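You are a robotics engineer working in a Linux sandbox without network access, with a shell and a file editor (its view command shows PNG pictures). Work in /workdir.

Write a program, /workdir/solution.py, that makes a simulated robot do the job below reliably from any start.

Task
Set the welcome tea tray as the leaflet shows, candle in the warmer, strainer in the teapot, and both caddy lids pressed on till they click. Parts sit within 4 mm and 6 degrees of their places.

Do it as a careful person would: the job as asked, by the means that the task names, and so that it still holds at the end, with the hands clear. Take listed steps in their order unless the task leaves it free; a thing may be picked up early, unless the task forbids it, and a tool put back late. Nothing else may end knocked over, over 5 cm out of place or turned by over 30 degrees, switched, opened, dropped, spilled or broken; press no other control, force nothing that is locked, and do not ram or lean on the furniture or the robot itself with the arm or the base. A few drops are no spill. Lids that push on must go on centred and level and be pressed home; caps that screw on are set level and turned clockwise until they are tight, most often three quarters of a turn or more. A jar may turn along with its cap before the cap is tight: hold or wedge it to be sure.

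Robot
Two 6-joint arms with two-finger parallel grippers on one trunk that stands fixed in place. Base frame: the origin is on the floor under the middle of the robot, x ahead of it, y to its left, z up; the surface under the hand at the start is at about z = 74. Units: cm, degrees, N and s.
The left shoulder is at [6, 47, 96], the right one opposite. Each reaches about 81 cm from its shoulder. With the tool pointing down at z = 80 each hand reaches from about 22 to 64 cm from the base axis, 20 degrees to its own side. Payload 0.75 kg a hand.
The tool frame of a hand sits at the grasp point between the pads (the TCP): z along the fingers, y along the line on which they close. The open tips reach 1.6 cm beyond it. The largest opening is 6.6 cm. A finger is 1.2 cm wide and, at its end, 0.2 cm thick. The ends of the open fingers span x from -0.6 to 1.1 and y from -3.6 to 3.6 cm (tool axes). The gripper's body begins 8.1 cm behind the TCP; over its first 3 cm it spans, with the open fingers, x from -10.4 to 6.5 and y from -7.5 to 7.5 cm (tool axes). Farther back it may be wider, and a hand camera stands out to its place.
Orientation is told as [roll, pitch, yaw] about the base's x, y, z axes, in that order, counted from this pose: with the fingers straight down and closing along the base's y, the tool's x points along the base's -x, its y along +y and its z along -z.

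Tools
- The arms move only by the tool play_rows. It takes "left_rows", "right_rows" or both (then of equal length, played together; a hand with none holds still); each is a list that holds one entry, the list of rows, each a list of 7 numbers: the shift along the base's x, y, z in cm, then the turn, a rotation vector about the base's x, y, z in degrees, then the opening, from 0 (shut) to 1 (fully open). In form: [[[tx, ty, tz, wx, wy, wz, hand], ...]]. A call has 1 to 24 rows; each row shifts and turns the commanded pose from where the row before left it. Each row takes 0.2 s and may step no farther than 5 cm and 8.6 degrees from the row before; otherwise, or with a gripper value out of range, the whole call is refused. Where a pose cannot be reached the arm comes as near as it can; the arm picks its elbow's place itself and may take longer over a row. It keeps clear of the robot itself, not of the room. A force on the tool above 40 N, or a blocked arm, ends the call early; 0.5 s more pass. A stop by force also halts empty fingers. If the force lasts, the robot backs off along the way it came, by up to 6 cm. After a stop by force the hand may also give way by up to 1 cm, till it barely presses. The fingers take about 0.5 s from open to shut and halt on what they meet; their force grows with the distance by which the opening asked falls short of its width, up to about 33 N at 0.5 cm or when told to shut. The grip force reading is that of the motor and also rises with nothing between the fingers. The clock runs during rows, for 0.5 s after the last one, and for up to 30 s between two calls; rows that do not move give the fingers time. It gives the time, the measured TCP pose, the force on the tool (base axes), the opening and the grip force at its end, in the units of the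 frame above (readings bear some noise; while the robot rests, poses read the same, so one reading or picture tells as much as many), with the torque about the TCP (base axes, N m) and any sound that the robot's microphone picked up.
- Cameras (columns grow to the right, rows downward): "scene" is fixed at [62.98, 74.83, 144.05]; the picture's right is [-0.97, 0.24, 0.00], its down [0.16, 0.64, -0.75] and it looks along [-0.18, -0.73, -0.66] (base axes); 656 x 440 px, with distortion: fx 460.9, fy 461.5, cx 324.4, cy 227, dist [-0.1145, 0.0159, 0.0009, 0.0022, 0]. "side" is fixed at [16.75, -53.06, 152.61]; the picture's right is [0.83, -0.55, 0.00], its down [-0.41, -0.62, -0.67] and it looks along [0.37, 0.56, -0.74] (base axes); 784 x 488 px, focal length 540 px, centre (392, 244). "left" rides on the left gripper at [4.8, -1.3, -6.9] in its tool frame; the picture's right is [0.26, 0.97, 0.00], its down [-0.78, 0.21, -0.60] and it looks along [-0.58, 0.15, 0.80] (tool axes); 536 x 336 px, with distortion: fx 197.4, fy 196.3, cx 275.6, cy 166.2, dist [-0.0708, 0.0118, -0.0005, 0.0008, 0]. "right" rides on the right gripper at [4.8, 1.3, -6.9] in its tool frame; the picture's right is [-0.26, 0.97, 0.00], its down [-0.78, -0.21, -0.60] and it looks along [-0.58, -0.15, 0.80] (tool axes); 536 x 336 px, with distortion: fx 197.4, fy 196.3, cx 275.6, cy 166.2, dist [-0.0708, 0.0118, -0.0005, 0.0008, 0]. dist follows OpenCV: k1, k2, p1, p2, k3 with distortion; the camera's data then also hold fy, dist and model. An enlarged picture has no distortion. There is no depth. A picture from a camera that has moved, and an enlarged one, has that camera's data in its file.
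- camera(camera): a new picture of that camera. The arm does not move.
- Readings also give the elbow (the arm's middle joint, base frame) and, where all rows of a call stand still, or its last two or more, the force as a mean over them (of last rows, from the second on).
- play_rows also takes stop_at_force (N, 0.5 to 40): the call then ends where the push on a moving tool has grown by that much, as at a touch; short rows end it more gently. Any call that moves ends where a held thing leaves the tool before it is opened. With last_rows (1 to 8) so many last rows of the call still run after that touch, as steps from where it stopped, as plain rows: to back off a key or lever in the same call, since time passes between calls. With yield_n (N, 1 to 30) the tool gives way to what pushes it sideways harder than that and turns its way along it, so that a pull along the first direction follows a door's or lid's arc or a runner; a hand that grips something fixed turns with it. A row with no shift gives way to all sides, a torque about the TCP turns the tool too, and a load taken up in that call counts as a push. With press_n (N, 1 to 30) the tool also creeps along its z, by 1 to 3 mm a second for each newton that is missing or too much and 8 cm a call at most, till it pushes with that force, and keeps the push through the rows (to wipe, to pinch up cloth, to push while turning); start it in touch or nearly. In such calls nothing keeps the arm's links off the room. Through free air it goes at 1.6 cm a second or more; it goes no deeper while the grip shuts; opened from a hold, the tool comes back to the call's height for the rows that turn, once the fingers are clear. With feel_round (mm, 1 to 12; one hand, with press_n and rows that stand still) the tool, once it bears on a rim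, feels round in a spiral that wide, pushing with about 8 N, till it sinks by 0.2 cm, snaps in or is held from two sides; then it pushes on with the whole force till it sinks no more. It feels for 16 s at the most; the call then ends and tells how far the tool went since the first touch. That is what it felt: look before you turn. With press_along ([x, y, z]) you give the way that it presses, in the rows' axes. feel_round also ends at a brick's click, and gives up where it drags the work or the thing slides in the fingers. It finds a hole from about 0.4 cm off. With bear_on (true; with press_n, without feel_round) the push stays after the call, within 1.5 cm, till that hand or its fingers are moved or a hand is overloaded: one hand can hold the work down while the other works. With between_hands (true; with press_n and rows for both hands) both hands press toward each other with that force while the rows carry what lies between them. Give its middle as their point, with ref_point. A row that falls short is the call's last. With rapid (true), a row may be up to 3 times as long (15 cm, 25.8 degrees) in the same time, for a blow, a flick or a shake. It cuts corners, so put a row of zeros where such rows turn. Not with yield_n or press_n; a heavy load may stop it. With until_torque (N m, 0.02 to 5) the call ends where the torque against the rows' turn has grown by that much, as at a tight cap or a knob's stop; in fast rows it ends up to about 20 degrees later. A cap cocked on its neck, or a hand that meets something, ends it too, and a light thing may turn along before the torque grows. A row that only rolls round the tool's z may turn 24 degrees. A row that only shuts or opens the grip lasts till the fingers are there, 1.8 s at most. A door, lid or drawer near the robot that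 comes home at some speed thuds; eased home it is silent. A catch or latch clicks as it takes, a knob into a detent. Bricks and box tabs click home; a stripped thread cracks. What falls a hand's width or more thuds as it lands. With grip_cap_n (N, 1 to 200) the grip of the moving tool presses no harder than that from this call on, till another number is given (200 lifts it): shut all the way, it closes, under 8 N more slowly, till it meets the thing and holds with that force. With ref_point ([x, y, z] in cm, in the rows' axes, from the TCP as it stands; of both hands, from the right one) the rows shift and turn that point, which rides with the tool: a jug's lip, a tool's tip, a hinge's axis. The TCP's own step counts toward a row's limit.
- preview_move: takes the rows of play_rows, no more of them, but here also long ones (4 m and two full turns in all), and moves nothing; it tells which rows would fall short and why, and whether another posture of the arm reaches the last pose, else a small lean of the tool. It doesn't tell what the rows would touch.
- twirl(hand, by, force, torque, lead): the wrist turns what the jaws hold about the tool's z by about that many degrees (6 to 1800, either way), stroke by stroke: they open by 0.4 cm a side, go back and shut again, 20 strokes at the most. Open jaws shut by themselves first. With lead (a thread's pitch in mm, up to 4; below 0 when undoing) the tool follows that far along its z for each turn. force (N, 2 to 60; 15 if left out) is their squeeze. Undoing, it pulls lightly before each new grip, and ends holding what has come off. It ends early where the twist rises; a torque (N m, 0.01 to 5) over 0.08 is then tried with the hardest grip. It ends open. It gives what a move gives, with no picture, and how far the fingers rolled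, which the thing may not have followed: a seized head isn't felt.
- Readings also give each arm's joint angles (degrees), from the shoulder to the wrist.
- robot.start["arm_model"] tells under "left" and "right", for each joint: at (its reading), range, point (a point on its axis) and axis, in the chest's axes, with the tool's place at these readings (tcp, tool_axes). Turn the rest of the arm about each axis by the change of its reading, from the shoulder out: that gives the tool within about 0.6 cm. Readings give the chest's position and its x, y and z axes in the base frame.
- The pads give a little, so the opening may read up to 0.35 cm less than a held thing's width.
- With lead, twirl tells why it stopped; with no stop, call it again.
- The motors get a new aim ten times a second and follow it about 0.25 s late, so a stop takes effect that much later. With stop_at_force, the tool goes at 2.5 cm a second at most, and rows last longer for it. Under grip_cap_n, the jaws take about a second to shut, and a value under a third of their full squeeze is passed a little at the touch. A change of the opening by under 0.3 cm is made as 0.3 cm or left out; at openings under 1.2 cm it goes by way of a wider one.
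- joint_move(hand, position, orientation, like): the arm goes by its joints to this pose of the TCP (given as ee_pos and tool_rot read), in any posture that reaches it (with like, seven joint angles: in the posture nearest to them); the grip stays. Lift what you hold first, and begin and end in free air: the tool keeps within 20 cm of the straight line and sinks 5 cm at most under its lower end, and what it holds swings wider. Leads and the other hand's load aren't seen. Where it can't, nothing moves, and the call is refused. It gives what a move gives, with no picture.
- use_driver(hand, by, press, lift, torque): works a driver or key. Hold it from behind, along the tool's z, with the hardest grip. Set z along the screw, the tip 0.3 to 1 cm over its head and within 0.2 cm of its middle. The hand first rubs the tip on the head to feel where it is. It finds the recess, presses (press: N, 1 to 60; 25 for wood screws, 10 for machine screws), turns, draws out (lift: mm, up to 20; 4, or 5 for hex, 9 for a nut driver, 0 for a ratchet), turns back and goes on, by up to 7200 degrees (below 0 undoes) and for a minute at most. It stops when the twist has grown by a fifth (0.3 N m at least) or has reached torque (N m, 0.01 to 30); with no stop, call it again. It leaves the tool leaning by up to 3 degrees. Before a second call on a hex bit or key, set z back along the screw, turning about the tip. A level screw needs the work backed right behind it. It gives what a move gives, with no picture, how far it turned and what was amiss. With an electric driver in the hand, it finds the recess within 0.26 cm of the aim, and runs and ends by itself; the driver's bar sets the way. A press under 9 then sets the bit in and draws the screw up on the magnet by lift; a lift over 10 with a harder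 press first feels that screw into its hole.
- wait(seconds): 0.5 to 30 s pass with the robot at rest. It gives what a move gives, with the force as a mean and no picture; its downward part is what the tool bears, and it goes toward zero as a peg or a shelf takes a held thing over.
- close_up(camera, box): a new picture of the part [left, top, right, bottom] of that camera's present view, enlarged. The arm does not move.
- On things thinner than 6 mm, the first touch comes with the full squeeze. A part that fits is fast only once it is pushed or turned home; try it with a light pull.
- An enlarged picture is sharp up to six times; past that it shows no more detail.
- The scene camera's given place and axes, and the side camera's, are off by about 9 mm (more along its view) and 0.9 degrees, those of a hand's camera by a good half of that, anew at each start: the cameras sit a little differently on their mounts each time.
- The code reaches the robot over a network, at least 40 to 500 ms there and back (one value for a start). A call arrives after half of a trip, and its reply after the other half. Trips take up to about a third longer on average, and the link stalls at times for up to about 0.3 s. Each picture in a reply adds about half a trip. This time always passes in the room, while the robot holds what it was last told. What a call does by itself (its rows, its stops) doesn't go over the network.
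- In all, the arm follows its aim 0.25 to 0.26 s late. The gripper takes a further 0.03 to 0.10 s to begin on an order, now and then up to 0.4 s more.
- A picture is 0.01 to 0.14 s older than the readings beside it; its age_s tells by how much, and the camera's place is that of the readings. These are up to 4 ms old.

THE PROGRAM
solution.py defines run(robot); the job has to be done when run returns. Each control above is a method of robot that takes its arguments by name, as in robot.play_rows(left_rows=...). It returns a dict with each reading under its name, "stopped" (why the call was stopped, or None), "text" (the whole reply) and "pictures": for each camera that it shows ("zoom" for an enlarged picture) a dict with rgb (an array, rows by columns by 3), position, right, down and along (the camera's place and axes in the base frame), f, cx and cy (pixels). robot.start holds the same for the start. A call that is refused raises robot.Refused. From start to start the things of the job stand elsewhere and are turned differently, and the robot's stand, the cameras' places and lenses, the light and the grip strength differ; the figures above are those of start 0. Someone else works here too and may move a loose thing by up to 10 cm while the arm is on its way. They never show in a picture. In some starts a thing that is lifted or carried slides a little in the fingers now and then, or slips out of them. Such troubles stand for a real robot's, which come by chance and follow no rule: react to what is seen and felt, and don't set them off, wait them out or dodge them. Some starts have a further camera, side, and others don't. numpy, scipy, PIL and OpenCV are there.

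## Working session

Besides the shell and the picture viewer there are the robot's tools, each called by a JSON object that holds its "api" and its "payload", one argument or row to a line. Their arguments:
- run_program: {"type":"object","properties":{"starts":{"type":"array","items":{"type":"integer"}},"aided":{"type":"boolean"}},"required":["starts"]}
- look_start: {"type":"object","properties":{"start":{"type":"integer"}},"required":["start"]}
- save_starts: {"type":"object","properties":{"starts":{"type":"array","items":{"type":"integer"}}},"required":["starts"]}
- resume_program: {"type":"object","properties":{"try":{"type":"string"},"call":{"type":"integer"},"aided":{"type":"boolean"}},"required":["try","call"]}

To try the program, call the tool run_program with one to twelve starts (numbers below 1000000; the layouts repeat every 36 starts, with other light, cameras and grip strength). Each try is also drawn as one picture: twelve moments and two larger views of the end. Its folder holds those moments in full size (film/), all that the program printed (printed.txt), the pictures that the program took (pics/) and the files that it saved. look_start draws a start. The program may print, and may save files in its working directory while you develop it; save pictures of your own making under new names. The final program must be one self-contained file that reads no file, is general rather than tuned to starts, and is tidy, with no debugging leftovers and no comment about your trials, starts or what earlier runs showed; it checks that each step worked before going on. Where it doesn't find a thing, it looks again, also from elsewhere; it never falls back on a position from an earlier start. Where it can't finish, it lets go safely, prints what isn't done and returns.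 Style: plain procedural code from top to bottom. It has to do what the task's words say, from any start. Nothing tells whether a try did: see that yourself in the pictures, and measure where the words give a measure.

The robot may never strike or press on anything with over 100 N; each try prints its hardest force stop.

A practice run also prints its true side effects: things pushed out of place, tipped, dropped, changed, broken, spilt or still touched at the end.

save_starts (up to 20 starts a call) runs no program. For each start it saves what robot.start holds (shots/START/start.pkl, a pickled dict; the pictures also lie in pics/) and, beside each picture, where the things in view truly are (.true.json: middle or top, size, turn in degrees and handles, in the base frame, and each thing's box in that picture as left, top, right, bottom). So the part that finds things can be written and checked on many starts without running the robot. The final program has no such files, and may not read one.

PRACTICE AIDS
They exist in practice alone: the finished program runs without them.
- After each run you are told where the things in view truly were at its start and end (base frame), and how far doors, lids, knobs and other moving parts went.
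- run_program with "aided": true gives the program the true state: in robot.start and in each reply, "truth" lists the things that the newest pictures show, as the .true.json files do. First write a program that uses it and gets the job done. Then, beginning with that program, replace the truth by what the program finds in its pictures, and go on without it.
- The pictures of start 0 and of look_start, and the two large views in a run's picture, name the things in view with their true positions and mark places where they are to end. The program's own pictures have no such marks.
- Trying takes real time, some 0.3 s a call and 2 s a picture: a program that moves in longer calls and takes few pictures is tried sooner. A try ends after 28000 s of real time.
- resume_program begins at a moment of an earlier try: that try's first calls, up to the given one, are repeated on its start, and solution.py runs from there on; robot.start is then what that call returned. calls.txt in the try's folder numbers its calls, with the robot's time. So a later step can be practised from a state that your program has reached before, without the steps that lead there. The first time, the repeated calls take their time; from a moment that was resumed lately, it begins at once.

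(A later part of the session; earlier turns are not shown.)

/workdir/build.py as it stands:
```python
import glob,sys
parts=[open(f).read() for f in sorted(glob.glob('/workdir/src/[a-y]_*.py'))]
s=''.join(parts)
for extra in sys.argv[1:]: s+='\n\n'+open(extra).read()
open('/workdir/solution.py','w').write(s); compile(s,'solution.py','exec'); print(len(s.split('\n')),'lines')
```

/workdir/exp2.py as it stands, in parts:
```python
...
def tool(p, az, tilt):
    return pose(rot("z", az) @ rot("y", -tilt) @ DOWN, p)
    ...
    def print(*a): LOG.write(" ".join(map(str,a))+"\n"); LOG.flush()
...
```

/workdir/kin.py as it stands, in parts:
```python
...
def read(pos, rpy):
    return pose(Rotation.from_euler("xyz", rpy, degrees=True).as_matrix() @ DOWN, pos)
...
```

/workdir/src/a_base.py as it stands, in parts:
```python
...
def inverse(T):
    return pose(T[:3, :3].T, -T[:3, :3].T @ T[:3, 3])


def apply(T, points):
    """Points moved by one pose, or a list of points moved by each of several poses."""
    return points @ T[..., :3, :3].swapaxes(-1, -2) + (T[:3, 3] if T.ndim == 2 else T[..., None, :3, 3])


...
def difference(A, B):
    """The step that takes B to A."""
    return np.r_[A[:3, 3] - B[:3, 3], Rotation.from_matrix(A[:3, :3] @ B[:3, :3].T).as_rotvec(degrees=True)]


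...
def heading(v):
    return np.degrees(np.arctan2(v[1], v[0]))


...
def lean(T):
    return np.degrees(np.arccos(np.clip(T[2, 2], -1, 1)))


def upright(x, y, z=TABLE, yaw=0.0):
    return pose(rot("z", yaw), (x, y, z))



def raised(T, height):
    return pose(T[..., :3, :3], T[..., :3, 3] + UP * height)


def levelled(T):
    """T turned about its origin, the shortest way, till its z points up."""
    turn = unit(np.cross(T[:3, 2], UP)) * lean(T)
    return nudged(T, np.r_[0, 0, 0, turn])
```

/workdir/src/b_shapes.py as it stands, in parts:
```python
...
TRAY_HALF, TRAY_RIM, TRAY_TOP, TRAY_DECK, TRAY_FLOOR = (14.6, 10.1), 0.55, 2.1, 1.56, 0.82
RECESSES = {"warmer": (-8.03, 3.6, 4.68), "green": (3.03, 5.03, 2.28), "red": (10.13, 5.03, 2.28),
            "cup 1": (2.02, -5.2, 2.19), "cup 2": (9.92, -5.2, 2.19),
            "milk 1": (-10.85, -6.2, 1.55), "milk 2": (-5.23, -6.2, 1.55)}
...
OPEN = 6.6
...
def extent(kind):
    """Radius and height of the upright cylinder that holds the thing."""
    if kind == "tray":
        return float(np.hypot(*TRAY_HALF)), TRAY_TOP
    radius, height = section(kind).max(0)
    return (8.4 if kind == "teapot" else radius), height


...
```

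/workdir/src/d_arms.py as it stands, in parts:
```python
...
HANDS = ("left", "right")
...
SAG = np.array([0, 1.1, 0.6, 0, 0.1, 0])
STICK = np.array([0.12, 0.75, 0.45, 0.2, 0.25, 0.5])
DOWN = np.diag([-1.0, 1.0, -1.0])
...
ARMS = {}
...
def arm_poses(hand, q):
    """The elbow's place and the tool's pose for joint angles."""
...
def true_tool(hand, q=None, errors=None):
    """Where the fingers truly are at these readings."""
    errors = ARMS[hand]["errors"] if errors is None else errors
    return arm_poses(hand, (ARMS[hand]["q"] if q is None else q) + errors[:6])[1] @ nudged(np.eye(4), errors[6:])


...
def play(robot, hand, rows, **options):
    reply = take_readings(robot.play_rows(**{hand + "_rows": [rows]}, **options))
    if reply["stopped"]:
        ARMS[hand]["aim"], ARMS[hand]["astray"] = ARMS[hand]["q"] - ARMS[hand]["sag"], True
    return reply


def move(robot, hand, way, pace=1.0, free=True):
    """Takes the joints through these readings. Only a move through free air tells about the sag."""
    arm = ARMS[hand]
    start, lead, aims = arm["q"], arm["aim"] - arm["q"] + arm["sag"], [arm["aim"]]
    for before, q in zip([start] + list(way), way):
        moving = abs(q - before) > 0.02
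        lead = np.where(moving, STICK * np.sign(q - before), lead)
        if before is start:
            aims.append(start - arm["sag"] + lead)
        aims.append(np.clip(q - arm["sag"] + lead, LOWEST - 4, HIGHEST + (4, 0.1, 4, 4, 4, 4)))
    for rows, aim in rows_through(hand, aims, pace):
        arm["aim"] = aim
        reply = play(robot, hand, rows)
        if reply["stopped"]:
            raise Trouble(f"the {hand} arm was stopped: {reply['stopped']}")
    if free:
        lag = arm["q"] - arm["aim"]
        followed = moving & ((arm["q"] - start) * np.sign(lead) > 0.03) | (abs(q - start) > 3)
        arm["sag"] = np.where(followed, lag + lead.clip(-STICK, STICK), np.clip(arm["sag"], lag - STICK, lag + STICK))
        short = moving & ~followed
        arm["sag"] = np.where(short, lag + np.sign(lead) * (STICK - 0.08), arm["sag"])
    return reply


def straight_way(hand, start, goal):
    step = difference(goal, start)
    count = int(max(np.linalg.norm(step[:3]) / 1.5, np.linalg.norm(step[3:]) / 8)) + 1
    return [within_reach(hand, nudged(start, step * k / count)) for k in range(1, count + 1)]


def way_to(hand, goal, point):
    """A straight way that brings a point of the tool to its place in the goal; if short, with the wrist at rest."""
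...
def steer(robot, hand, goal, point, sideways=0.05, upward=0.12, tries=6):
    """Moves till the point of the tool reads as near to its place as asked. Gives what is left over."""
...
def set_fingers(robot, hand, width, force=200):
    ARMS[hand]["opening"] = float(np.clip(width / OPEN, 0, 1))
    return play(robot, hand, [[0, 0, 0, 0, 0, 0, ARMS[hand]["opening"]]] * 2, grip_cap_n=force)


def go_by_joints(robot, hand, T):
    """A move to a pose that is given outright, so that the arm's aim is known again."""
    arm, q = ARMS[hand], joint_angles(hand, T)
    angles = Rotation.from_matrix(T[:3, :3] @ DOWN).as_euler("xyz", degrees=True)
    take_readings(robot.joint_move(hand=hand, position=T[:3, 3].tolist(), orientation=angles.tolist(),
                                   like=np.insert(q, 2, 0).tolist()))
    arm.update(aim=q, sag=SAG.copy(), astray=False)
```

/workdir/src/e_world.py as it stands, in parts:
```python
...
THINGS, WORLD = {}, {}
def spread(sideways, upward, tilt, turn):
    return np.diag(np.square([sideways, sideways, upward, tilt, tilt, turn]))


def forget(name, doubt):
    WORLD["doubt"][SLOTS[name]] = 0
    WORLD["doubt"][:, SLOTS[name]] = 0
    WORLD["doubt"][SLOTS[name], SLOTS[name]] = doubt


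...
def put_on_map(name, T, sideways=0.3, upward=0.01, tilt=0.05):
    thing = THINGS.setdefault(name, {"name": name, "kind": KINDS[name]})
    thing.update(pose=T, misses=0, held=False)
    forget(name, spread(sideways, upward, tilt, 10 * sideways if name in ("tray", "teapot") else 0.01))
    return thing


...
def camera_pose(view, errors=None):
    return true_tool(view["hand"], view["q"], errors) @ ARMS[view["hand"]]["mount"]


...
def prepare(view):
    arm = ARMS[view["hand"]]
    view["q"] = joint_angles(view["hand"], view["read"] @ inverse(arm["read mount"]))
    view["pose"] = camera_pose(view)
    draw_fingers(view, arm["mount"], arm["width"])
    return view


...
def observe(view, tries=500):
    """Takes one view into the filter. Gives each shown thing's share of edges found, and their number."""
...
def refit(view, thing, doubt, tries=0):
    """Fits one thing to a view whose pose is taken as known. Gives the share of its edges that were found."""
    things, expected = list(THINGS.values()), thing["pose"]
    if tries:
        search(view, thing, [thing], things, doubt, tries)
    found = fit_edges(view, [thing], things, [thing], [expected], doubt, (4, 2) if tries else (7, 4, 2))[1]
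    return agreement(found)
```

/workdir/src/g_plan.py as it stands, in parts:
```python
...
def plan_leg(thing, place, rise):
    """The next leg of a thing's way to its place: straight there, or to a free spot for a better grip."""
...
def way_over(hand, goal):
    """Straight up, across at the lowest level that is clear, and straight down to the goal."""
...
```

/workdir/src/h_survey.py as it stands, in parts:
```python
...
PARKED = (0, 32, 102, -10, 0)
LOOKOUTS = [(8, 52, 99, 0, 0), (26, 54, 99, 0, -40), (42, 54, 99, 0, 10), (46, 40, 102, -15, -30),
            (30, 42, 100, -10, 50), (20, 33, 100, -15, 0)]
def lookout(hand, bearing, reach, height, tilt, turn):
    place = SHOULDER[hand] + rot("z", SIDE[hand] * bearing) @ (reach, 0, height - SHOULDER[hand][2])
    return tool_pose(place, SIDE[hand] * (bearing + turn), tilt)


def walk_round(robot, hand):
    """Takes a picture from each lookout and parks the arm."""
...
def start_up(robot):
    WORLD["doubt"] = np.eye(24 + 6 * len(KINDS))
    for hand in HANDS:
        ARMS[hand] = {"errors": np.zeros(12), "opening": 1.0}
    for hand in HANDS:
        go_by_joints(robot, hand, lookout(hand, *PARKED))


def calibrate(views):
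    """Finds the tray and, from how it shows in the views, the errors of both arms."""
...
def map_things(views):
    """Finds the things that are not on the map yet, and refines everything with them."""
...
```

```bash
cd /workdir; cat > src/i_hands.py <<'EOF'


# ------------------------------------------------------------------ taking and setting down

def look(robot, hand):
    """Takes a picture into the filter, and finds how a held thing sits in the fingers."""
    view = prepare(take_view(robot, hand))
    view["found"] = observe(view)
    view["pose"], tool = camera_pose(view), true_tool(hand, view["q"])
    for thing in THINGS.values():
        if thing["held"]:
            thing["pose"] = tool @ thing["grip"]
            lever = thing["pose"][:3, 3] - apply(tool, PAD)
            J = np.block([[tool[:3, :3], np.radians(np.cross(tool[:3, :3].T, lever).T)], [np.zeros((3, 3)), tool[:3, :3]]])
            share = refit(view, thing, J @ np.diag(np.square([0.2, 0.06, 0.2, 2.5, 4.0, 2.5])) @ J.T, 400)
            note("   in hand %.2f" % share, difference(inverse(tool) @ thing["pose"], thing["grip"]))  #D
            if share > 0.4:
                thing["grip"] = inverse(tool) @ thing["pose"]
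    snapshot(view)  #D
    return view


def locate(robot, hand, thing):
    """Looks whether the thing is where the map has it, and corrects small shifts."""
    view = look(robot, hand)
    before, turn = thing["pose"], 6 if thing["kind"] == "teapot" else 0.01
    doubt = spread(0.5, 0.3, 5, turn) if thing.get("askew") else spread(0.5, 0.02, 0.1, turn)
    share = refit(view, thing, doubt, 600)
    after, thing["pose"] = thing["pose"], before
    step = difference(after, before)
    note("   locate %.2f" % share, step)  #D
    if share > 0.45 and (np.linalg.norm(step[:3]) > 0.2 or np.linalg.norm(step[3:]) > 2):
        thing["pose"] = after
        forget(thing["name"], doubt / 6)
        observe(view)
    return share > 0.45


def travel(robot, hand, goal, pace=1.0):
    for other in HANDS:
        if other != hand and not ARMS[other]["parked"]:
            park(robot, other)
    ARMS[hand]["parked"] = False
    if ARMS[hand]["astray"]:
        move(robot, hand, straight_way(hand, true_tool(hand), raised(true_tool(hand), 4)))
        go_by_joints(robot, hand, arm_poses(hand, ARMS[hand]["aim"])[1])
    move(robot, hand, way_over(hand, goal), pace)


def park(robot, hand):
    ARMS[hand]["opening"] = 1.0
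    move(robot, hand, way_over(hand, lookout(hand, *PARKED)))
    ARMS[hand]["parked"] = True


def take(robot, hand, thing, grip):
    """Takes the thing with this grip. False if it is not where the map has it."""
    rule = GRIPS[thing["kind"]]
    over = extent(thing["kind"])[1] - rule.height
    ARMS[hand]["opening"] = rule.opening / OPEN
    travel(robot, hand, raised(levelled(thing["pose"]) @ grip, over + 2.5))
    if not locate(robot, hand, thing):
        return False
    steer(robot, hand, raised(thing["pose"] @ grip, over + 0.5), PAD, 0.17, 0.35, 3)
    miss = steer(robot, hand, thing["pose"] @ grip, PAD, 0.2, 0.15, 3)
    if not locate(robot, hand, thing):
        move(robot, hand, straight_way(hand, true_tool(hand), raised(true_tool(hand), over + 2.5)))
        return False
    miss = steer(robot, hand, thing["pose"] @ grip, PAD, 0.22, 0.17, 3)
    held = inverse(true_tool(hand)) @ thing["pose"]
    set_fingers(robot, hand, 0, rule.squeeze)
    note("   grip miss", miss, "width", ARMS[hand]["width"])  #D
    held[1, 3] = inverse(grip)[1, 3] + (held[1, :3] - inverse(grip)[1, :3]) @ -apply(grip, PAD)
    thing.update(grip=held, held=True, askew=False)
    return True


def let_go(robot, hand, thing):
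    rule = GRIPS[thing["kind"]]
    T = true_tool(hand) @ thing["grip"]
    set_fingers(robot, hand, ARMS[hand]["width"] + 0.2 + LET_GO)
    put_on_map(thing["name"], T, 0.2, 0.25, 3.0)
    over = extent(thing["kind"])[1] - rule.height
    move(robot, hand, straight_way(hand, true_tool(hand), raised(true_tool(hand), over + 2.5)), 0.5)


def lower(robot, hand, thing, place, rise):
    """Lowers the held thing onto its place. Gives how far above it the thing has stayed."""
    goal, foot = place @ inverse(thing["grip"]), thing["grip"][:3, 3]
    miss = steer(robot, hand, raised(goal, rise + 0.35), foot, 0.08, 0.2, 3)
    move(robot, hand, way_to(hand, raised(goal, -0.15), foot), 0.3, free=False)
    left = apply(true_tool(hand), foot) - place[:3, 3]
    note("   lower from", miss, "left", left)  #D
    return left[2]


def set_down(robot, hand, thing, support, on, rise):
    """Carries the held thing to the pose "on" the support and lets go of it there."""
    def place():
        return on if support is None else levelled(support["pose"]) @ on

    move(robot, hand, straight_way(hand, true_tool(hand), raised(true_tool(hand), 2.0)), 0.4)
    travel(robot, hand, raised(place(), rise + 2.0) @ inverse(thing["grip"]), 0.8)
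    look(robot, hand)
    if support is not None:
        steer(robot, hand, raised(place(), rise + 0.8) @ inverse(thing["grip"]), thing["grip"][:3, 3], 0.2, 0.3, 1)
        look(robot, hand)
    for attempt in range(3):
        left = lower(robot, hand, thing, place(), rise)
        look(robot, hand)
        if left > 0.25 and support is not None:
            reply = play(robot, hand, [[0, 0, 0, 0, 0, 0, 0]] * 2, press_n=4, press_along=[0, 0, -1], feel_round=3)
            ARMS[hand].update(aim=ARMS[hand]["q"] - ARMS[hand]["sag"], astray=True)
            left = (true_tool(hand) @ thing["grip"] - place())[2, 3]
            note("   felt", reply["stopped"], [l for l in reply["text"].split("\n") if not l.startswith(("left", "right", "chest"))], left)  #D
            look(robot, hand)
        break
    if thing["kind"] == "cap" and support is not None:
        reply = play(robot, hand, [[0, 0, 0, 0, 0, 0, 0]] * 20, press_n=20, press_along=[0, 0, -1])
        ARMS[hand].update(aim=ARMS[hand]["q"] - ARMS[hand]["sag"], astray=True)
        note("   pressed", reply["stopped"], reply["text"], (true_tool(hand) @ thing["grip"] - place())[:3, 3])  #D
        look(robot, hand)
    let_go(robot, hand, thing)
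    look(robot, hand)
    miss = difference(thing["pose"], place())
    note("   let go", miss, "lean %.1f" % lean(thing["pose"]))  #D
    if lean(thing["pose"]) < 3 and miss[2] < 0.25:
        put_on_map(thing["name"], raised(levelled(thing["pose"]), -miss[2]), 0.06)
    else:
        thing["askew"] = True
EOF
cat > src/j_task.py <<'EOF'


# ------------------------------------------------------------------ the job

# For each place: what it is on, how high over that thing's foot, and how high the rim is that leads into it.
SEATS = {name: ("tray", TRAY_FLOOR, TRAY_DECK - TRAY_FLOOR) for name in RECESSES}
SEATS.update({"candle": ("warmer", 0.4, 0.4), "ring": ("warmer", 3.5, 0.7), "teapot": ("ring", 0.87, 0.83),
              "strainer": ("teapot", 3.4, 4.0), "lid": ("strainer", 4.3, 0.7),
              "cap 1": ("green", 4.75, 1.25), "cap 2": ("red", 4.75, 1.25)})
STEPS = [["warmer"], ["candle"], ["ring"], ["teapot"], ["strainer"], ["lid"], ["green", "red"], ["cap 1", "cap 2"],
         ["cup 1", "cup 2"], ["milk 1", "milk 2"]]
HANDLE_TURN = -60.0


def place_of(name):
    support, height, _ = SEATS[name]
    x, y = RECESSES[name][:2] if name in RECESSES else (0, 0)
    place = apply(levelled(THINGS[support]["pose"]), np.array([x, y, height]))
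    return upright(*place, heading(THINGS["tray"]["pose"][:, 0]) + HANDLE_TURN)


def bring(robot, name):
    thing, (support, _, rise) = THINGS[name], SEATS[name]
    for _ in range(4):
        leg = plan_leg(thing, place_of(name), rise)
        note(name, leg["hand"], "cost %.1f" % leg["cost"], "tilt %.0f" % (180 - lean(leg["grip"])), leg["final"], leg["end"][:3, 3])  #D
        if not np.isfinite(leg["cost"]):
            return False
        if not take(robot, leg["hand"], thing, leg["grip"]):
            return False
        if leg["final"]:
            set_down(robot, leg["hand"], thing, THINGS[support], inverse(levelled(THINGS[support]["pose"])) @ leg["end"], rise)
            return True
        set_down(robot, leg["hand"], thing, None, leg["end"], 0.0)
    return False


def run(robot):
    start_up(robot)
    views = walk_round(robot, "left") + walk_round(robot, "right")
    calibrate(views)
    map_things(views)
    for view in views: snapshot(view)  #D
    for step in STEPS:
        for name in step:
            try:
                bring(robot, name)
            except Trouble as trouble:
                print(trouble)
                return
EOF
cat > devtail.py <<'EOF'
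import pickle, time
np.set_printoptions(precision=2,suppress=True,linewidth=200,floatmode="fixed")
DEV={"calls":0,"truth":None,"t":0,"snaps":[],"moves":[],"log":None,"t0":time.time()}
NAMES={'welcome tea tray':'tray','teapot warmer':'warmer','warmer candle':'candle','steel warmer ring':'ring','green teapot':'teapot','tea strainer':'strainer','teapot lid':'lid','white tea cup':'cup','milk portion':'milk','green tea caddy':'caddy','red tea caddy':'caddy','caddy lid':'cap'}
def note(*a):
    if DEV["log"] is None: DEV["log"]=open("log.txt","w")
    DEV["log"].write("%d|"%DEV["calls"]+" ".join(map(str,a))+"\n"); DEV["log"].flush()
def snapshot(view):
    with open("snaps.pkl","ab") as f:
        pickle.dump(dict(call=view["call"],hand=view["hand"],pose=view["pose"],q=view["q"],read=view["read"],tool=view["tool"],found=view.get("found"),truth=view["truth"],
            arm={k:v for k,v in ARMS[view["hand"]].items()},things={n:dict(t) for n,t in THINGS.items()},
            world=dict(WORLD) if view.get("found") is not None else None,arms={h:dict(a) for h,a in ARMS.items()}),f)
class Spy:
    def __init__(self,robot): self.robot,self.Refused,self.start=robot,robot.Refused,robot.start
    def __getattr__(self,name):
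        def call(**k):
            r=getattr(self.robot,name)(**k); DEV["calls"]+=1
            if name=="camera": DEV["truth"]=r.get("truth")
            else:
                extra=[l for l in r["text"].split("\n") if l and not l.startswith(("left","right","chest","t:"))]
                if extra or r["stopped"]: note("      >>",r["stopped"],extra)
                with open("moves.pkl","ab") as f: pickle.dump(dict(call=DEV["calls"],name=name,k=k,aims={h:a.get("aim") for h,a in ARMS.items()},r={a:b for a,b in r.items() if a not in("text","pictures","truth")}),f)
            return r
        return call
_take_view=take_view
def take_view(robot,hand):
    v=_take_view(robot,hand); v["call"]=DEV["calls"]; v["truth"]=DEV["truth"]; return v
_run=run
def run(robot):
    try: _run(Spy(robot))
    except Exception:
        import traceback; note(traceback.format_exc()); raise
    finally: note("real %.0f cpu %.0f"%(time.time()-DEV["t0"],time.process_time()))
EOF
python3 - <<'EOF'
s=open('src/h_survey.py').read()
s=s.replace('ARMS[hand] = {"errors": np.zeros(12), "opening": 1.0}','ARMS[hand] = {"errors": np.zeros(12), "opening": 1.0, "parked": True}')
s=s.replace("LOOKOUTS = [(8, 52, 99, 0, 0), (26, 54, 99, 0, -40), (42, 54, 99, 0, 10),","LOOKOUTS = [(16, 58, 98, 10, 30), (28, 60, 98, 15, -30), (44, 58, 98, 10, 10),")
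open('src/h_survey.py','w').write(s)
s=open('src/d_arms.py').read()
s=s.replace("STICK = np.array([0.12, 0.75, 0.45, 0.2, 0.25, 0.5])","STICK = np.array([0.22, 0.72, 0.42, 0.18, 0.18, 0.25])")
s=s.replace('''        arm["sag"] = np.where(followed, lag + lead.clip(-STICK, STICK), np.clip(arm["sag"], lag - STICK, lag + STICK))
        short = moving & ~followed
        arm["sag"] = np.where(short, lag + np.sign(lead) * (STICK - 0.08), arm["sag"])
''','''        sag = np.where(followed, lag + lead.clip(-STICK, STICK), np.clip(arm["sag"], lag - STICK, lag + STICK))
        sag = np.where(moving & ~followed, lag + np.sign(lead) * (STICK - 0.1), sag)
        arm["sag"] = arm["sag"] + (sag - arm["sag"]) * np.clip(0.35 + abs(sag - arm["sag"]) / 2, 0, 0.85)
''')
open('src/d_arms.py','w').write(s)
EOF
python3 build.py devtail.py
```

```text
1415 lines
```

{"api": "run_program", "payload": {
  "starts": [1,2,4,16],
  "aided": true
}}

```text
start 1: the program ran to its end; ended at 326 s after 203 calls; force stops 1, the hardest at 40 N; side effects: tea board is still touched; picture: runs/013_start1/film.png
truly, at the start (base frame, cm): welcome tea tray middle [50.8, 6.0, 75.0], turned -90.0 degrees; teapot warmer middle [33.1, 34.7, 76.1], turned -159.0 degrees; warmer candle middle [36.4, 20.9, 74.8], turned 91.0 degrees; steel warmer ring middle [47.3, 30.7, 74.8], turned 91.0 degrees; green teapot middle [59.8, 30.7, 77.7], turned 87.0 degrees; tea strainer middle [31.8, 12.7, 76.5], turned -59.0 degrees; teapot lid middle [37.4, -13.8, 75.5], turned -166.0 degrees; white tea cup middle [54.3, -17.1, 76.6], turned 14.0 degrees; white tea cup middle [63.3, -25.2, 76.6], turned -171.0 degrees; milk portion middle [34.5, -5.9, 75.2], turned 132.0 degrees; milk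 portion middle [43.3, -21.6, 75.2], turned 2.0 degrees; green tea caddy middle [65.8, -2.6, 77.0], turned -97.0 degrees; red tea caddy middle [36.5, -22.1, 77.0], turned -44.0 degrees; caddy lid middle [45.9, -15.4, 74.8], turned -91.0 degrees; caddy lid middle [63.2, -15.4, 74.8], turned -41.0 degrees; thin red candle middle [39.3, -39.0, 77.9], turned 90.0 degrees
truly, at the end (base frame, cm): welcome tea tray middle [55.1, 10.6, 75.0], turned -93.0 degrees; teapot warmer middle [59.0, 18.5, 76.7], turned 139.0 degrees; warmer candle middle [58.9, 18.5, 75.8], turned 102.0 degrees; steel warmer ring middle [59.1, 18.4, 79.0], turned 50.0 degrees; green teapot middle [58.6, 18.1, 82.7], turned -153.0 degrees; tea strainer middle [33.2, 22.2, 76.5], turned -62.0 degrees; teapot lid middle [31.5, 11.2, 75.5], turned -98.0 degrees; white tea cup middle [54.3, -17.1, 76.6], turned 14.0 degrees; white tea cup middle [63.3, -25.2, 76.6], turned -171.0 degrees; milk portion middle [34.5, -5.9, 75.2], turned 132.0 degrees; milk portion middle [43.3, -21.6, 75.2], turned 2.0 degrees; green tea caddy middle [66.8, -2.3, 77.0], turned -109.0 degrees; red tea caddy middle [59.7, 0.4, 77.6], turned 32.0 degrees; caddy lid middle [45.9, -15.4, 74.8], turned -91.0 degrees; caddy lid middle [29.7, -0.2, 74.8], turned 0.0 degrees; leaf sprig middle [40.3, 47.0, 76.4], turned -90.0 degrees
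the right arm was stopped: stopped in row 7 (right hand): the force on the tool passed its limit at 40 N (the readings are from after the stop); the commanded pose is now the measured one

start 2: the program ran to its end; ended at 613 s after 346 calls; force stops 0; side effects: none; picture: runs/013_start2/film.png
truly, at the start (base frame, cm): welcome tea tray middle [52.5, 2.0, 75.0], turned -95.0 degrees; teapot warmer middle [33.7, 21.7, 76.1], turned 98.0 degrees; warmer candle middle [36.9, -1.3, 74.8], turned 175.0 degrees; steel warmer ring middle [46.8, 29.8, 74.8], turned 125.0 degrees; green teapot middle [59.6, 27.2, 77.7], turned 88.0 degrees; tea strainer middle [35.2, 9.2, 76.5], turned 81.0 degrees; teapot lid middle [34.7, -11.5, 75.5], turned -110.0 degrees; white tea cup middle [53.2, -22.0, 76.6], turned -172.0 degrees; white tea cup middle [66.2, -36.0, 76.6], turned 135.0 degrees; milk portion middle [35.2, -19.1, 75.2], turned 97.0 degrees; milk portion middle [72.0, -21.7, 75.2], turned 93.0 degrees; green tea caddy middle [46.9, -29.9, 77.0], turned -53.0 degrees; red tea caddy middle [38.4, -37.9, 77.0], turned -169.0 degrees; caddy lid middle [44.6, -18.0, 74.8], turned 3.0 degrees; caddy lid middle [32.0, -29.2, 74.8], turned -150.0 degrees; thin red candle middle [39.3, -44.0, 77.9], turned 90.0 degrees
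truly, at the end (base frame, cm): welcome tea tray middle [52.5, 2.1, 75.0], turned -95.0 degrees; teapot warmer middle [56.7, 9.8, 76.7], turned 71.0 degrees; warmer candle middle [56.6, 9.8, 75.8], turned -159.0 degrees; steel warmer ring middle [56.6, 9.7, 79.0], turned 73.0 degrees; green teapot middle [56.1, 9.5, 82.7], turned -163.0 degrees; tea strainer middle [56.1, 9.5, 87.7], turned -32.0 degrees; teapot lid middle [66.4, 2.1, 75.5], turned -164.0 degrees; white tea cup middle [46.5, -7.2, 77.2], turned -157.0 degrees; white tea cup middle [47.2, 0.5, 77.2], turned -150.0 degrees; milk portion middle [47.3, 13.4, 75.9], turned -177.0 degrees; milk portion middle [46.8, 7.7, 75.9], turned 90.0 degrees; green tea caddy middle [57.2, -1.3, 77.6], turned 62.0 degrees; red tea caddy middle [56.8, -8.2, 77.6], turned -63.0 degrees; caddy lid middle [57.2, -1.3, 80.3], turned 101.0 degrees; caddy lid middle [56.7, -8.2, 80.4], turned -44.0 degrees; leaf sprig middle [40.3, 42.0, 76.4], turned -90.0 degrees

start 4: the program ran to its end; ended at 117 s after 76 calls; force stops 0; side effects: none; picture: runs/013_start4/film.png
truly, at the start (base frame, cm): welcome tea tray middle [51.2, -1.4, 75.0], turned -90.0 degrees; teapot warmer middle [30.2, 22.0, 76.1], turned 144.0 degrees; warmer candle middle [35.9, 7.6, 74.8], turned 33.0 degrees; steel warmer ring middle [44.3, 22.2, 74.8], turned 169.0 degrees; green teapot middle [59.3, 22.5, 77.7], turned 90.0 degrees; tea strainer middle [33.2, -2.0, 76.5], turned 96.0 degrees; teapot lid middle [36.5, -9.7, 75.5], turned 88.0 degrees; white tea cup middle [52.0, -26.2, 76.6], turned 46.0 degrees; white tea cup middle [49.5, -41.0, 76.6], turned 73.0 degrees; milk portion middle [32.0, -19.9,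 75.2], turned -88.0 degrees; milk portion middle [30.6, -35.6, 75.2], turned 152.0 degrees; green tea caddy middle [60.4, -29.5, 77.0], turned -71.0 degrees; red tea caddy middle [38.4, -22.7, 77.0], turned -110.0 degrees; caddy lid middle [70.7, -35.6, 74.8], turned 66.0 degrees; caddy lid middle [39.6, -38.5, 74.8], turned -5.0 degrees; thin red candle middle [39.3, -49.0, 77.9], turned 90.0 degrees
truly, at the end (base frame, cm): welcome tea tray middle [51.2, -1.4, 75.0], turned -90.0 degrees; teapot warmer middle [55.0, 6.5, 76.7], turned 113.0 degrees; warmer candle middle [55.0, 6.5, 75.8], turned 53.0 degrees; steel warmer ring middle [42.9, 19.7, 74.8], turned 161.0 degrees; green teapot middle [59.3, 22.5, 77.7], turned 90.0 degrees; tea strainer middle [33.2, -2.0, 76.5], turned 96.0 degrees; teapot lid middle [36.5, -9.7, 75.5], turned 88.0 degrees; white tea cup middle [52.0, -26.2, 76.6], turned 46.0 degrees; white tea cup middle [49.5, -41.0, 76.6], turned 73.0 degrees; milk portion middle [32.0, -19.9, 75.2], turned -88.0 degrees; milk portion middle [30.6, -35.6, 75.2], turned 152.0 degrees; green tea caddy middle [60.4, -29.5, 77.0], turned -71.0 degrees; red tea caddy middle [38.4, -22.7, 77.0], turned -110.0 degrees; caddy lid middle [70.7, -35.6, 74.8], turned 66.0 degrees; caddy lid middle [39.6, -38.5, 74.8], turned -5.0 degrees; leaf sprig middle [46.3, 37.0, 76.4], turned -84.0 degrees
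the left arm was stopped: stopped in row 5 (left hand): the held thing left the tool; the commanded pose is now the measured one

start 16: the program ran to its end; ended at 503 s after 330 calls; force stops 0; side effects: none; picture: runs/013_start16/film.png
truly, at the start (base frame, cm): welcome tea tray middle [49.0, 0.9, 75.0], turned -88.0 degrees; teapot warmer middle [33.5, 26.6, 76.1], turned -170.0 degrees; warmer candle middle [49.7, 31.5, 74.8], turned 96.0 degrees; steel warmer ring middle [45.9, 23.2, 74.8], turned 91.0 degrees; green teapot middle [59.3, 27.5, 77.7], turned 90.0 degrees; tea strainer middle [30.6, 15.3, 76.5], turned 173.0 degrees; teapot lid middle [31.9, -4.2, 75.5], turned -174.0 degrees; white tea cup middle [63.2, -22.7, 76.6], turned 87.0 degrees; white tea cup middle [31.2, -36.3, 76.6], turned 165.0 degrees; milk portion middle [31.9, -11.4, 75.2], turned -77.0 degrees; milk portion middle [40.9, -27.8, 75.2], turned -49.0 degrees; green tea caddy middle [49.6, -21.7, 77.0], turned 58.0 degrees; red tea caddy middle [50.2, -30.1, 77.0], turned 113.0 degrees; caddy lid middle [33.9, -23.0, 74.8], turned 174.0 degrees; caddy lid middle [69.2, -35.2, 74.8], turned 94.0 degrees; thin red candle middle [39.3, -44.0, 77.9], turned 90.0 degrees
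truly, at the end (base frame, cm): welcome tea tray middle [49.0, 0.9, 75.0], turned -88.0 degrees; teapot warmer middle [52.3, 9.1, 76.7], turned 150.0 degrees; warmer candle middle [52.4, 9.1, 75.8], turned 46.0 degrees; steel warmer ring middle [52.2, 9.1, 79.0], turned 35.0 degrees; green teapot middle [51.8, 8.9, 82.7], turned -148.0 degrees; tea strainer middle [52.2, 9.4, 84.9], turned -156.0 degrees; teapot lid middle [52.3, 9.4, 88.3], turned -142.0 degrees; white tea cup middle [44.2, -9.1, 77.2], turned 109.0 degrees; white tea cup middle [43.9, -1.3, 77.2], turned -53.0 degrees; milk portion middle [42.5, 5.8, 75.9], turned -46.0 degrees; milk portion middle [42.4, 11.3, 75.9], turned 83.0 degrees; green tea caddy middle [54.1, -2.0, 77.6], turned 69.0 degrees; red tea caddy middle [54.4, -9.0, 77.6], turned 140.0 degrees; caddy lid middle [54.4, -9.0, 80.4], turned 156.0 degrees; caddy lid middle [54.1, -2.0, 80.4], turned 73.0 degrees; thin red candle middle [39.3, -44.0, 77.9], turned 90.0 degrees
```

```bash
cd /workdir; cut -c1-260 runs/013_start16/log.txt | grep -v "^left_\|^right_\|^chest\|^right j"
```

```text
30|warmer left cost 1.5 tilt 6 True [52.48  8.52 74.80]
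32|   locate 0.80 [-0.00 -0.00  0.00 -0.02 -0.01  0.00]
36|   locate 0.75 [ 0.00 -0.00  0.00 -0.01 -0.03  0.00]
37|   grip miss [ 0.03  0.06 -0.10] width 0.3
40|   in hand 0.78 [-0.29 -0.05 -0.01  0.35 -0.57  1.64]
42|   in hand 0.80 [-0.01 -0.03 -0.02  0.16 -0.07  0.09]
46|   lower from [-0.01  0.09 -0.09] left [ 0.04 -0.14  0.45]
47|   in hand 0.79 [ 0.03  0.09 -0.13 -1.82 -0.04 -0.11]
48|      >> stopped in row 2 (left hand): it sank and bears again, or is held from two sides; the commanded pose is now the measured one ['the left tool went since the first touch: [-0.18, -0.01, -0.56]', 'stopped in row 2 (left hand): it sank and bears again,
48|   felt stopped in row 2 (left hand): it sank and bears again, or is held from two sides; the commanded pose is now the measured one ['t: 80.5', 'the left tool went since the first touch: [-0.18, -0.01, -0.56]', 'stopped in row 2 (left hand): it sank and be
49|   in hand 0.77 [-0.00  0.15 -0.25 -3.20 -0.08  0.13]
52|   let go [-0.06 -0.03  0.13  0.10 -4.03  0.02] lean 4.0
52|candle left cost 3.7 tilt 12 True [52.46  8.50 75.31]
56|   locate 0.63 [-0.00  0.01 -0.01 -0.02  0.01  0.00]
59|   locate 0.78 [-0.00 -0.00  0.00 -0.01  0.01  0.00]
61|   grip miss [-0.06  0.06 -0.15] width 3.7
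64|   in hand 0.80 [ 0.09  0.02 -0.05 -1.16 -0.41  0.25]
66|   in hand 0.84 [ 0.01 -0.00 -0.02 -0.25  0.48  0.03]
70|   lower from [-0.09  0.04 -0.25] left [-0.04  0.05  0.05]
71|   in hand 0.68 [ 0.09 -0.02  0.01  0.18  2.11 -0.09]
74|   let go [-0.03 -0.03  0.06 -1.45  0.64 -0.23] lean 1.6
74|ring left cost 1.8 tilt 6 True [52.46  8.53 78.29]
76|   locate 0.78 [-0.00 -0.01  0.01 -0.01 -0.03  0.00]
79|   locate 0.72 [-0.00  0.00  0.01 -0.03 -0.06  0.00]
80|   grip miss [-0.04  0.10  0.02] width 0.17
83|   in hand 0.75 [-0.36 -0.01 -0.02 -0.00 -1.61  1.88]
85|   in hand 0.75 [-0.00  0.01  0.00 -0.27 -0.02  0.00]
89|   lower from [-0.14  0.32 -0.38] left [ 0.04 -0.02  0.27]
90|   in hand 0.74 [ 0.02 -0.06 -0.12  0.15  0.09  0.30]
91|      >> None ['the left tool went since the first touch: [0.03, 0.3, 0.0]']
91|   felt None ['t: 153.8', 'the left tool went since the first touch: [0.03, 0.3, 0.0]'] 0.11629952562823576
92|   in hand 0.70 [ 0.02  0.01 -0.02 -0.19 -0.10 -0.13]
95|   let go [ 0.10  0.22  0.33 -0.90  0.38 -1.41] lean 1.0
95|teapot left cost 3.0 tilt 18 True [52.53  8.70 79.49]
99|   locate 0.72 [-0.00  0.00  0.01 -0.03  0.00  0.00]
104|   locate 0.70 [ 0.00  0.00  0.01 -0.04  0.00 -0.06]
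105|   grip miss [-0.16 -0.11 -0.01] width 5.94
109|   in hand 0.73 [-0.08 -0.11  0.18  0.94 -0.27 -0.30]
111|   in hand 0.74 [-0.02 -0.02  0.01  0.15 -0.13 -0.02]
114|   lower from [0.02 0.06 0.03] left [-0.06  0.01 -0.45]
115|   in hand 0.80 [ 0.01  0.02 -0.00 -0.14  0.04  0.08]
118|   let go [ 0.01 -0.03 -0.44 -0.17 -0.32  0.01] lean 0.4
118|strainer left cost 2.9 tilt 18 True [52.53  8.68 82.89]
120|   locate 0.80 [-0.00  0.00  0.00  0.00  0.00 -0.00]
123|   locate 0.76 [ 0.00 -0.00  0.00  0.02 -0.02 -0.00]
124|   grip miss [-0.08 -0.08  0.06] width 4.75
127|   in hand 0.73 [ 0.08  0.05 -0.04 -0.24  0.52  0.06]
129|   in hand 0.75 [-0.01 -0.03  0.00  0.37 -0.12 -0.11]
133|   lower from [ 0.05 -0.02  0.06] left [0.14 0.05 0.08]
134|   in hand 0.73 [-0.03  0.03  0.03 -0.27 -0.25  0.11]
137|   let go [-0.02  0.07 -0.25 -0.05 -0.19  0.34] lean 0.2
137|lid left cost 1.6 tilt 18 True [52.46  8.76 87.18]
139|   locate 0.65 [ 0.00  0.00  0.01 -0.00 -0.01  0.00]
143|   locate 0.68 [ 0.00  0.00  0.00  0.01 -0.01  0.00]
144|   grip miss [-0.12  0.02 -0.14] width 1.49
147|   in hand 0.78 [-0.04  0.01 -0.05  0.10  0.26 -0.07]
149|   in hand 0.77 [-0.01 -0.00  0.00  0.22 -0.33 -0.09]
152|   lower from [-0.03 -0.01 -0.18] left [ 0.09 -0.01  0.07]
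153|   in hand 0.69 [ 0.03  0.00  0.01 -0.09  0.91  0.05]
156|   let go [ 0.08  0.03 -0.10  0.21  0.06 -0.17] lean 0.2
156|green right cost 2.1 tilt 24 True [54.30 -2.48 74.77]
159|   locate 0.74 [-0.01 -0.00  0.01 -0.01  0.00 -0.00]
163|   locate 0.81 [ 0.00 -0.00  0.00 -0.01 -0.03  0.00]
164|   grip miss [-0.06  0.02 -0.02] width 4.26
167|   in hand 0.85 [ 0.07 -0.06 -0.02  0.27 -0.02 -0.05]
169|   in hand 0.82 [-0.00  0.01  0.00 -0.06 -0.03  0.03]
171|   lower from [-0.03  0.06  0.07] left [0.48 0.35 1.14]
172|   in hand 0.85 [ 0.40  0.05 -0.25 -0.63  6.59  0.39]
173|      >> stopped in row 2 (right hand): it sank and bears again, or is held from two sides; the commanded pose is now the measured one ['the right tool went since the first touch: [-0.03, -0.09, -0.79]', 'stopped in row 2 (right hand): it sank and bears ag
173|   felt stopped in row 2 (right hand): it sank and bears again, or is held from two sides; the commanded pose is now the measured one ['t: 271.4', 'the right tool went since the first touch: [-0.03, -0.09, -0.79]', 'stopped in row 2 (right hand): it sank a
174|   in hand 0.83 [ 0.19  0.00 -0.13  0.03  2.47 -0.04]
177|   let go [-0.14 -0.23  0.64 -4.30  6.74 -0.47] lean 8.0
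177|red right cost 1.6 tilt 18 True [54.55 -9.52 74.77]
181|   locate 0.73 [-0.00 -0.00  0.00 -0.01 -0.02 -0.00]
184|   locate 0.84 [-0.00 -0.00  0.00 -0.00  0.00  0.00]
185|   grip miss [ 0.05 -0.03  0.07] width 4.22
188|   in hand 0.78 [-0.09 -0.04 -0.10  0.07 -0.06 -0.07]
190|   in hand 0.76 [ 0.00  0.00 -0.01 -0.02  0.01  0.01]
194|   lower from [-0.29 -0.19 -0.39] left [ 0.07  0.07 -0.07]
195|   in hand 0.82 [ 0.03  0.02 -0.04 -0.14  0.34  0.05]
198|   let go [ 0.00  0.08  0.06  0.24  0.02 -0.22] lean 0.2
198|cap 1 right cost 3.7 tilt 24 True [54.11 -2.68 80.10]
200|   locate 0.78 [-0.01 -0.00  0.01 -0.00 -0.00  0.00]
205|   locate 0.87 [-0.00 -0.00  0.00  0.00  0.01 -0.00]
206|   grip miss [-0.03  0.09 -0.01] width 4.69
209|   in hand 0.87 [ 0.10 -0.03  0.09  0.15  0.24 -0.07]
211|   in hand 0.88 [ 0.01  0.01 -0.00 -0.21  0.16  0.10]
215|   lower from [0.09 0.03 0.04] left [-0.02  0.11 -0.24]
216|   in hand 0.88 [-0.02 -0.00  0.00  0.20 -1.42 -0.08]
217|   pressed None t: 333.3
218|   in hand 0.37 [ 0.02 -0.02  0.03  0.66 -0.66 -0.28]
221|   let go [ 0.89  0.76 -4.15  3.97 -5.02  0.23] lean 6.4
221|cap 2 right cost 3.1 tilt 12 True [54.54 -9.41 79.52]
225|   locate 0.81 [-0.00 -0.00 -0.00  0.00 -0.01 -0.00]
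228|   locate 0.83 [-0.00 -0.00 -0.00  0.01  0.01 -0.00]
229|   grip miss [-0.05  0.05 -0.02] width 4.62
232|   in hand 0.80 [ 0.00 -0.03 -0.10 -0.19  0.11  0.04]
234|   in hand 0.85 [ 0.00  0.00  0.00  0.01  0.01 -0.00]
238|   lower from [-0.20 -0.31 -0.29] left [0.05 0.10 0.20]
239|   in hand 0.83 [ 0.00  0.00 -0.01 -0.07 -0.48  0.02]
240|   pressed None t: 367.0
241|   in hand 0.00 [ 0.00  0.00  0.00 -0.00  0.00  0.00]
244|   let go [ 1.20  0.72 -4.06  2.37 -2.99 -0.46] lean 3.8
244|cup 1 right cost 2.0 tilt 12 True [44.08 -1.75 74.82]
248|   locate 0.84 [-0.00 -0.00 -0.00 -0.00  0.00  0.00]
253|   locate 0.81 [-0.00  0.00  0.00 -0.00 -0.01 -0.00]
254|   grip miss [-0.08 -0.03 -0.10] width 5.51
258|   in hand 0.83 [-0.02  0.01 -0.07 -0.24 -0.05  0.04]
260|   in hand 0.84 [-0.01 -0.01  0.00  0.08 -0.09 -0.02]
261|   lower from [-0.00 -0.06  0.18] left [-0.00 -0.03 -0.04]
262|   in hand 0.83 [ 0.03  0.00 -0.02 -0.01  0.28  0.00]
265|   let go [ 0.01 -0.02 -0.08  0.55 -0.05  0.07] lean 0.6
265|cup 2 right cost 1.6 tilt 18 True [44.26 -9.59 74.81]
267|   locate 0.88 [-0.00 -0.00  0.01  0.01  0.00 -0.00]
271|   locate 0.78 [-0.00  0.00  0.00  0.01 -0.00 -0.00]
272|   grip miss [-0.02  0.16  0.04] width 5.61
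275|   in hand 0.84 [-0.11 -0.00 -0.09 -0.25 -0.07  0.04]
277|   in hand 0.82 [-0.00 -0.00  0.00  0.01 -0.02  0.00]
280|   lower from [0.04 0.03 0.01] left [-0.01  0.08 -0.11]
281|   in hand 0.79 [ 0.00  0.01 -0.00 -0.06 -0.01  0.02]
284|   let go [-0.05  0.10 -0.06  0.11  0.51  0.19] lean 0.5
284|milk 1 right cost 4.3 tilt 42 True [42.67 11.16 74.81]
287|   locate 0.70 [-0.00 -0.00  0.00 -0.03  0.01  0.00]
291|   locate 0.82 [-0.00 -0.00  0.00  0.02 -0.01  0.00]
292|   grip miss [ 0.06 -0.03  0.02] width 3.23
296|   in hand 0.78 [-0.12 -0.03 -0.07  0.26 -1.42 -0.27]
298|   in hand 0.79 [ 0.03 -0.01 -0.10  0.03  1.53 -0.02]
302|   lower from [ 0.01 -0.06 -0.30] left [ 0.12 -0.11 -0.01]
303|   in hand 0.79 [ 0.01 -0.02 -0.02  0.15  0.38 -0.17]
306|   let go [ 0.07 -0.13 -0.00 -0.01 -0.13  0.28] lean 0.1
306|milk 2 left cost 2.3 tilt 24 True [42.87  5.56 74.82]
309|   locate 0.80 [-0.00  0.00  0.01  0.00 -0.02 -0.00]
316|   locate 0.81 [-0.00 -0.00  0.00 -0.02 -0.04 -0.00]
318|   grip miss [-0.11  0.07 -0.11] width 3.2
321|   in hand 0.86 [-0.12  0.03 -0.01 -0.55 -1.05  0.19]
323|   in hand 0.84 [-0.02  0.01  0.02 -0.15 -0.20  0.04]
326|   lower from [0.02 0.07 0.09] left [ 0.12 -0.18  0.12]
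327|   in hand 0.78 [ 0.22  0.02 -0.15 -0.56  5.86  0.17]
330|   let go [-0.12  0.04  0.08  0.60  0.47 -1.07] lean 0.8
330|real 2165 cpu 34
```

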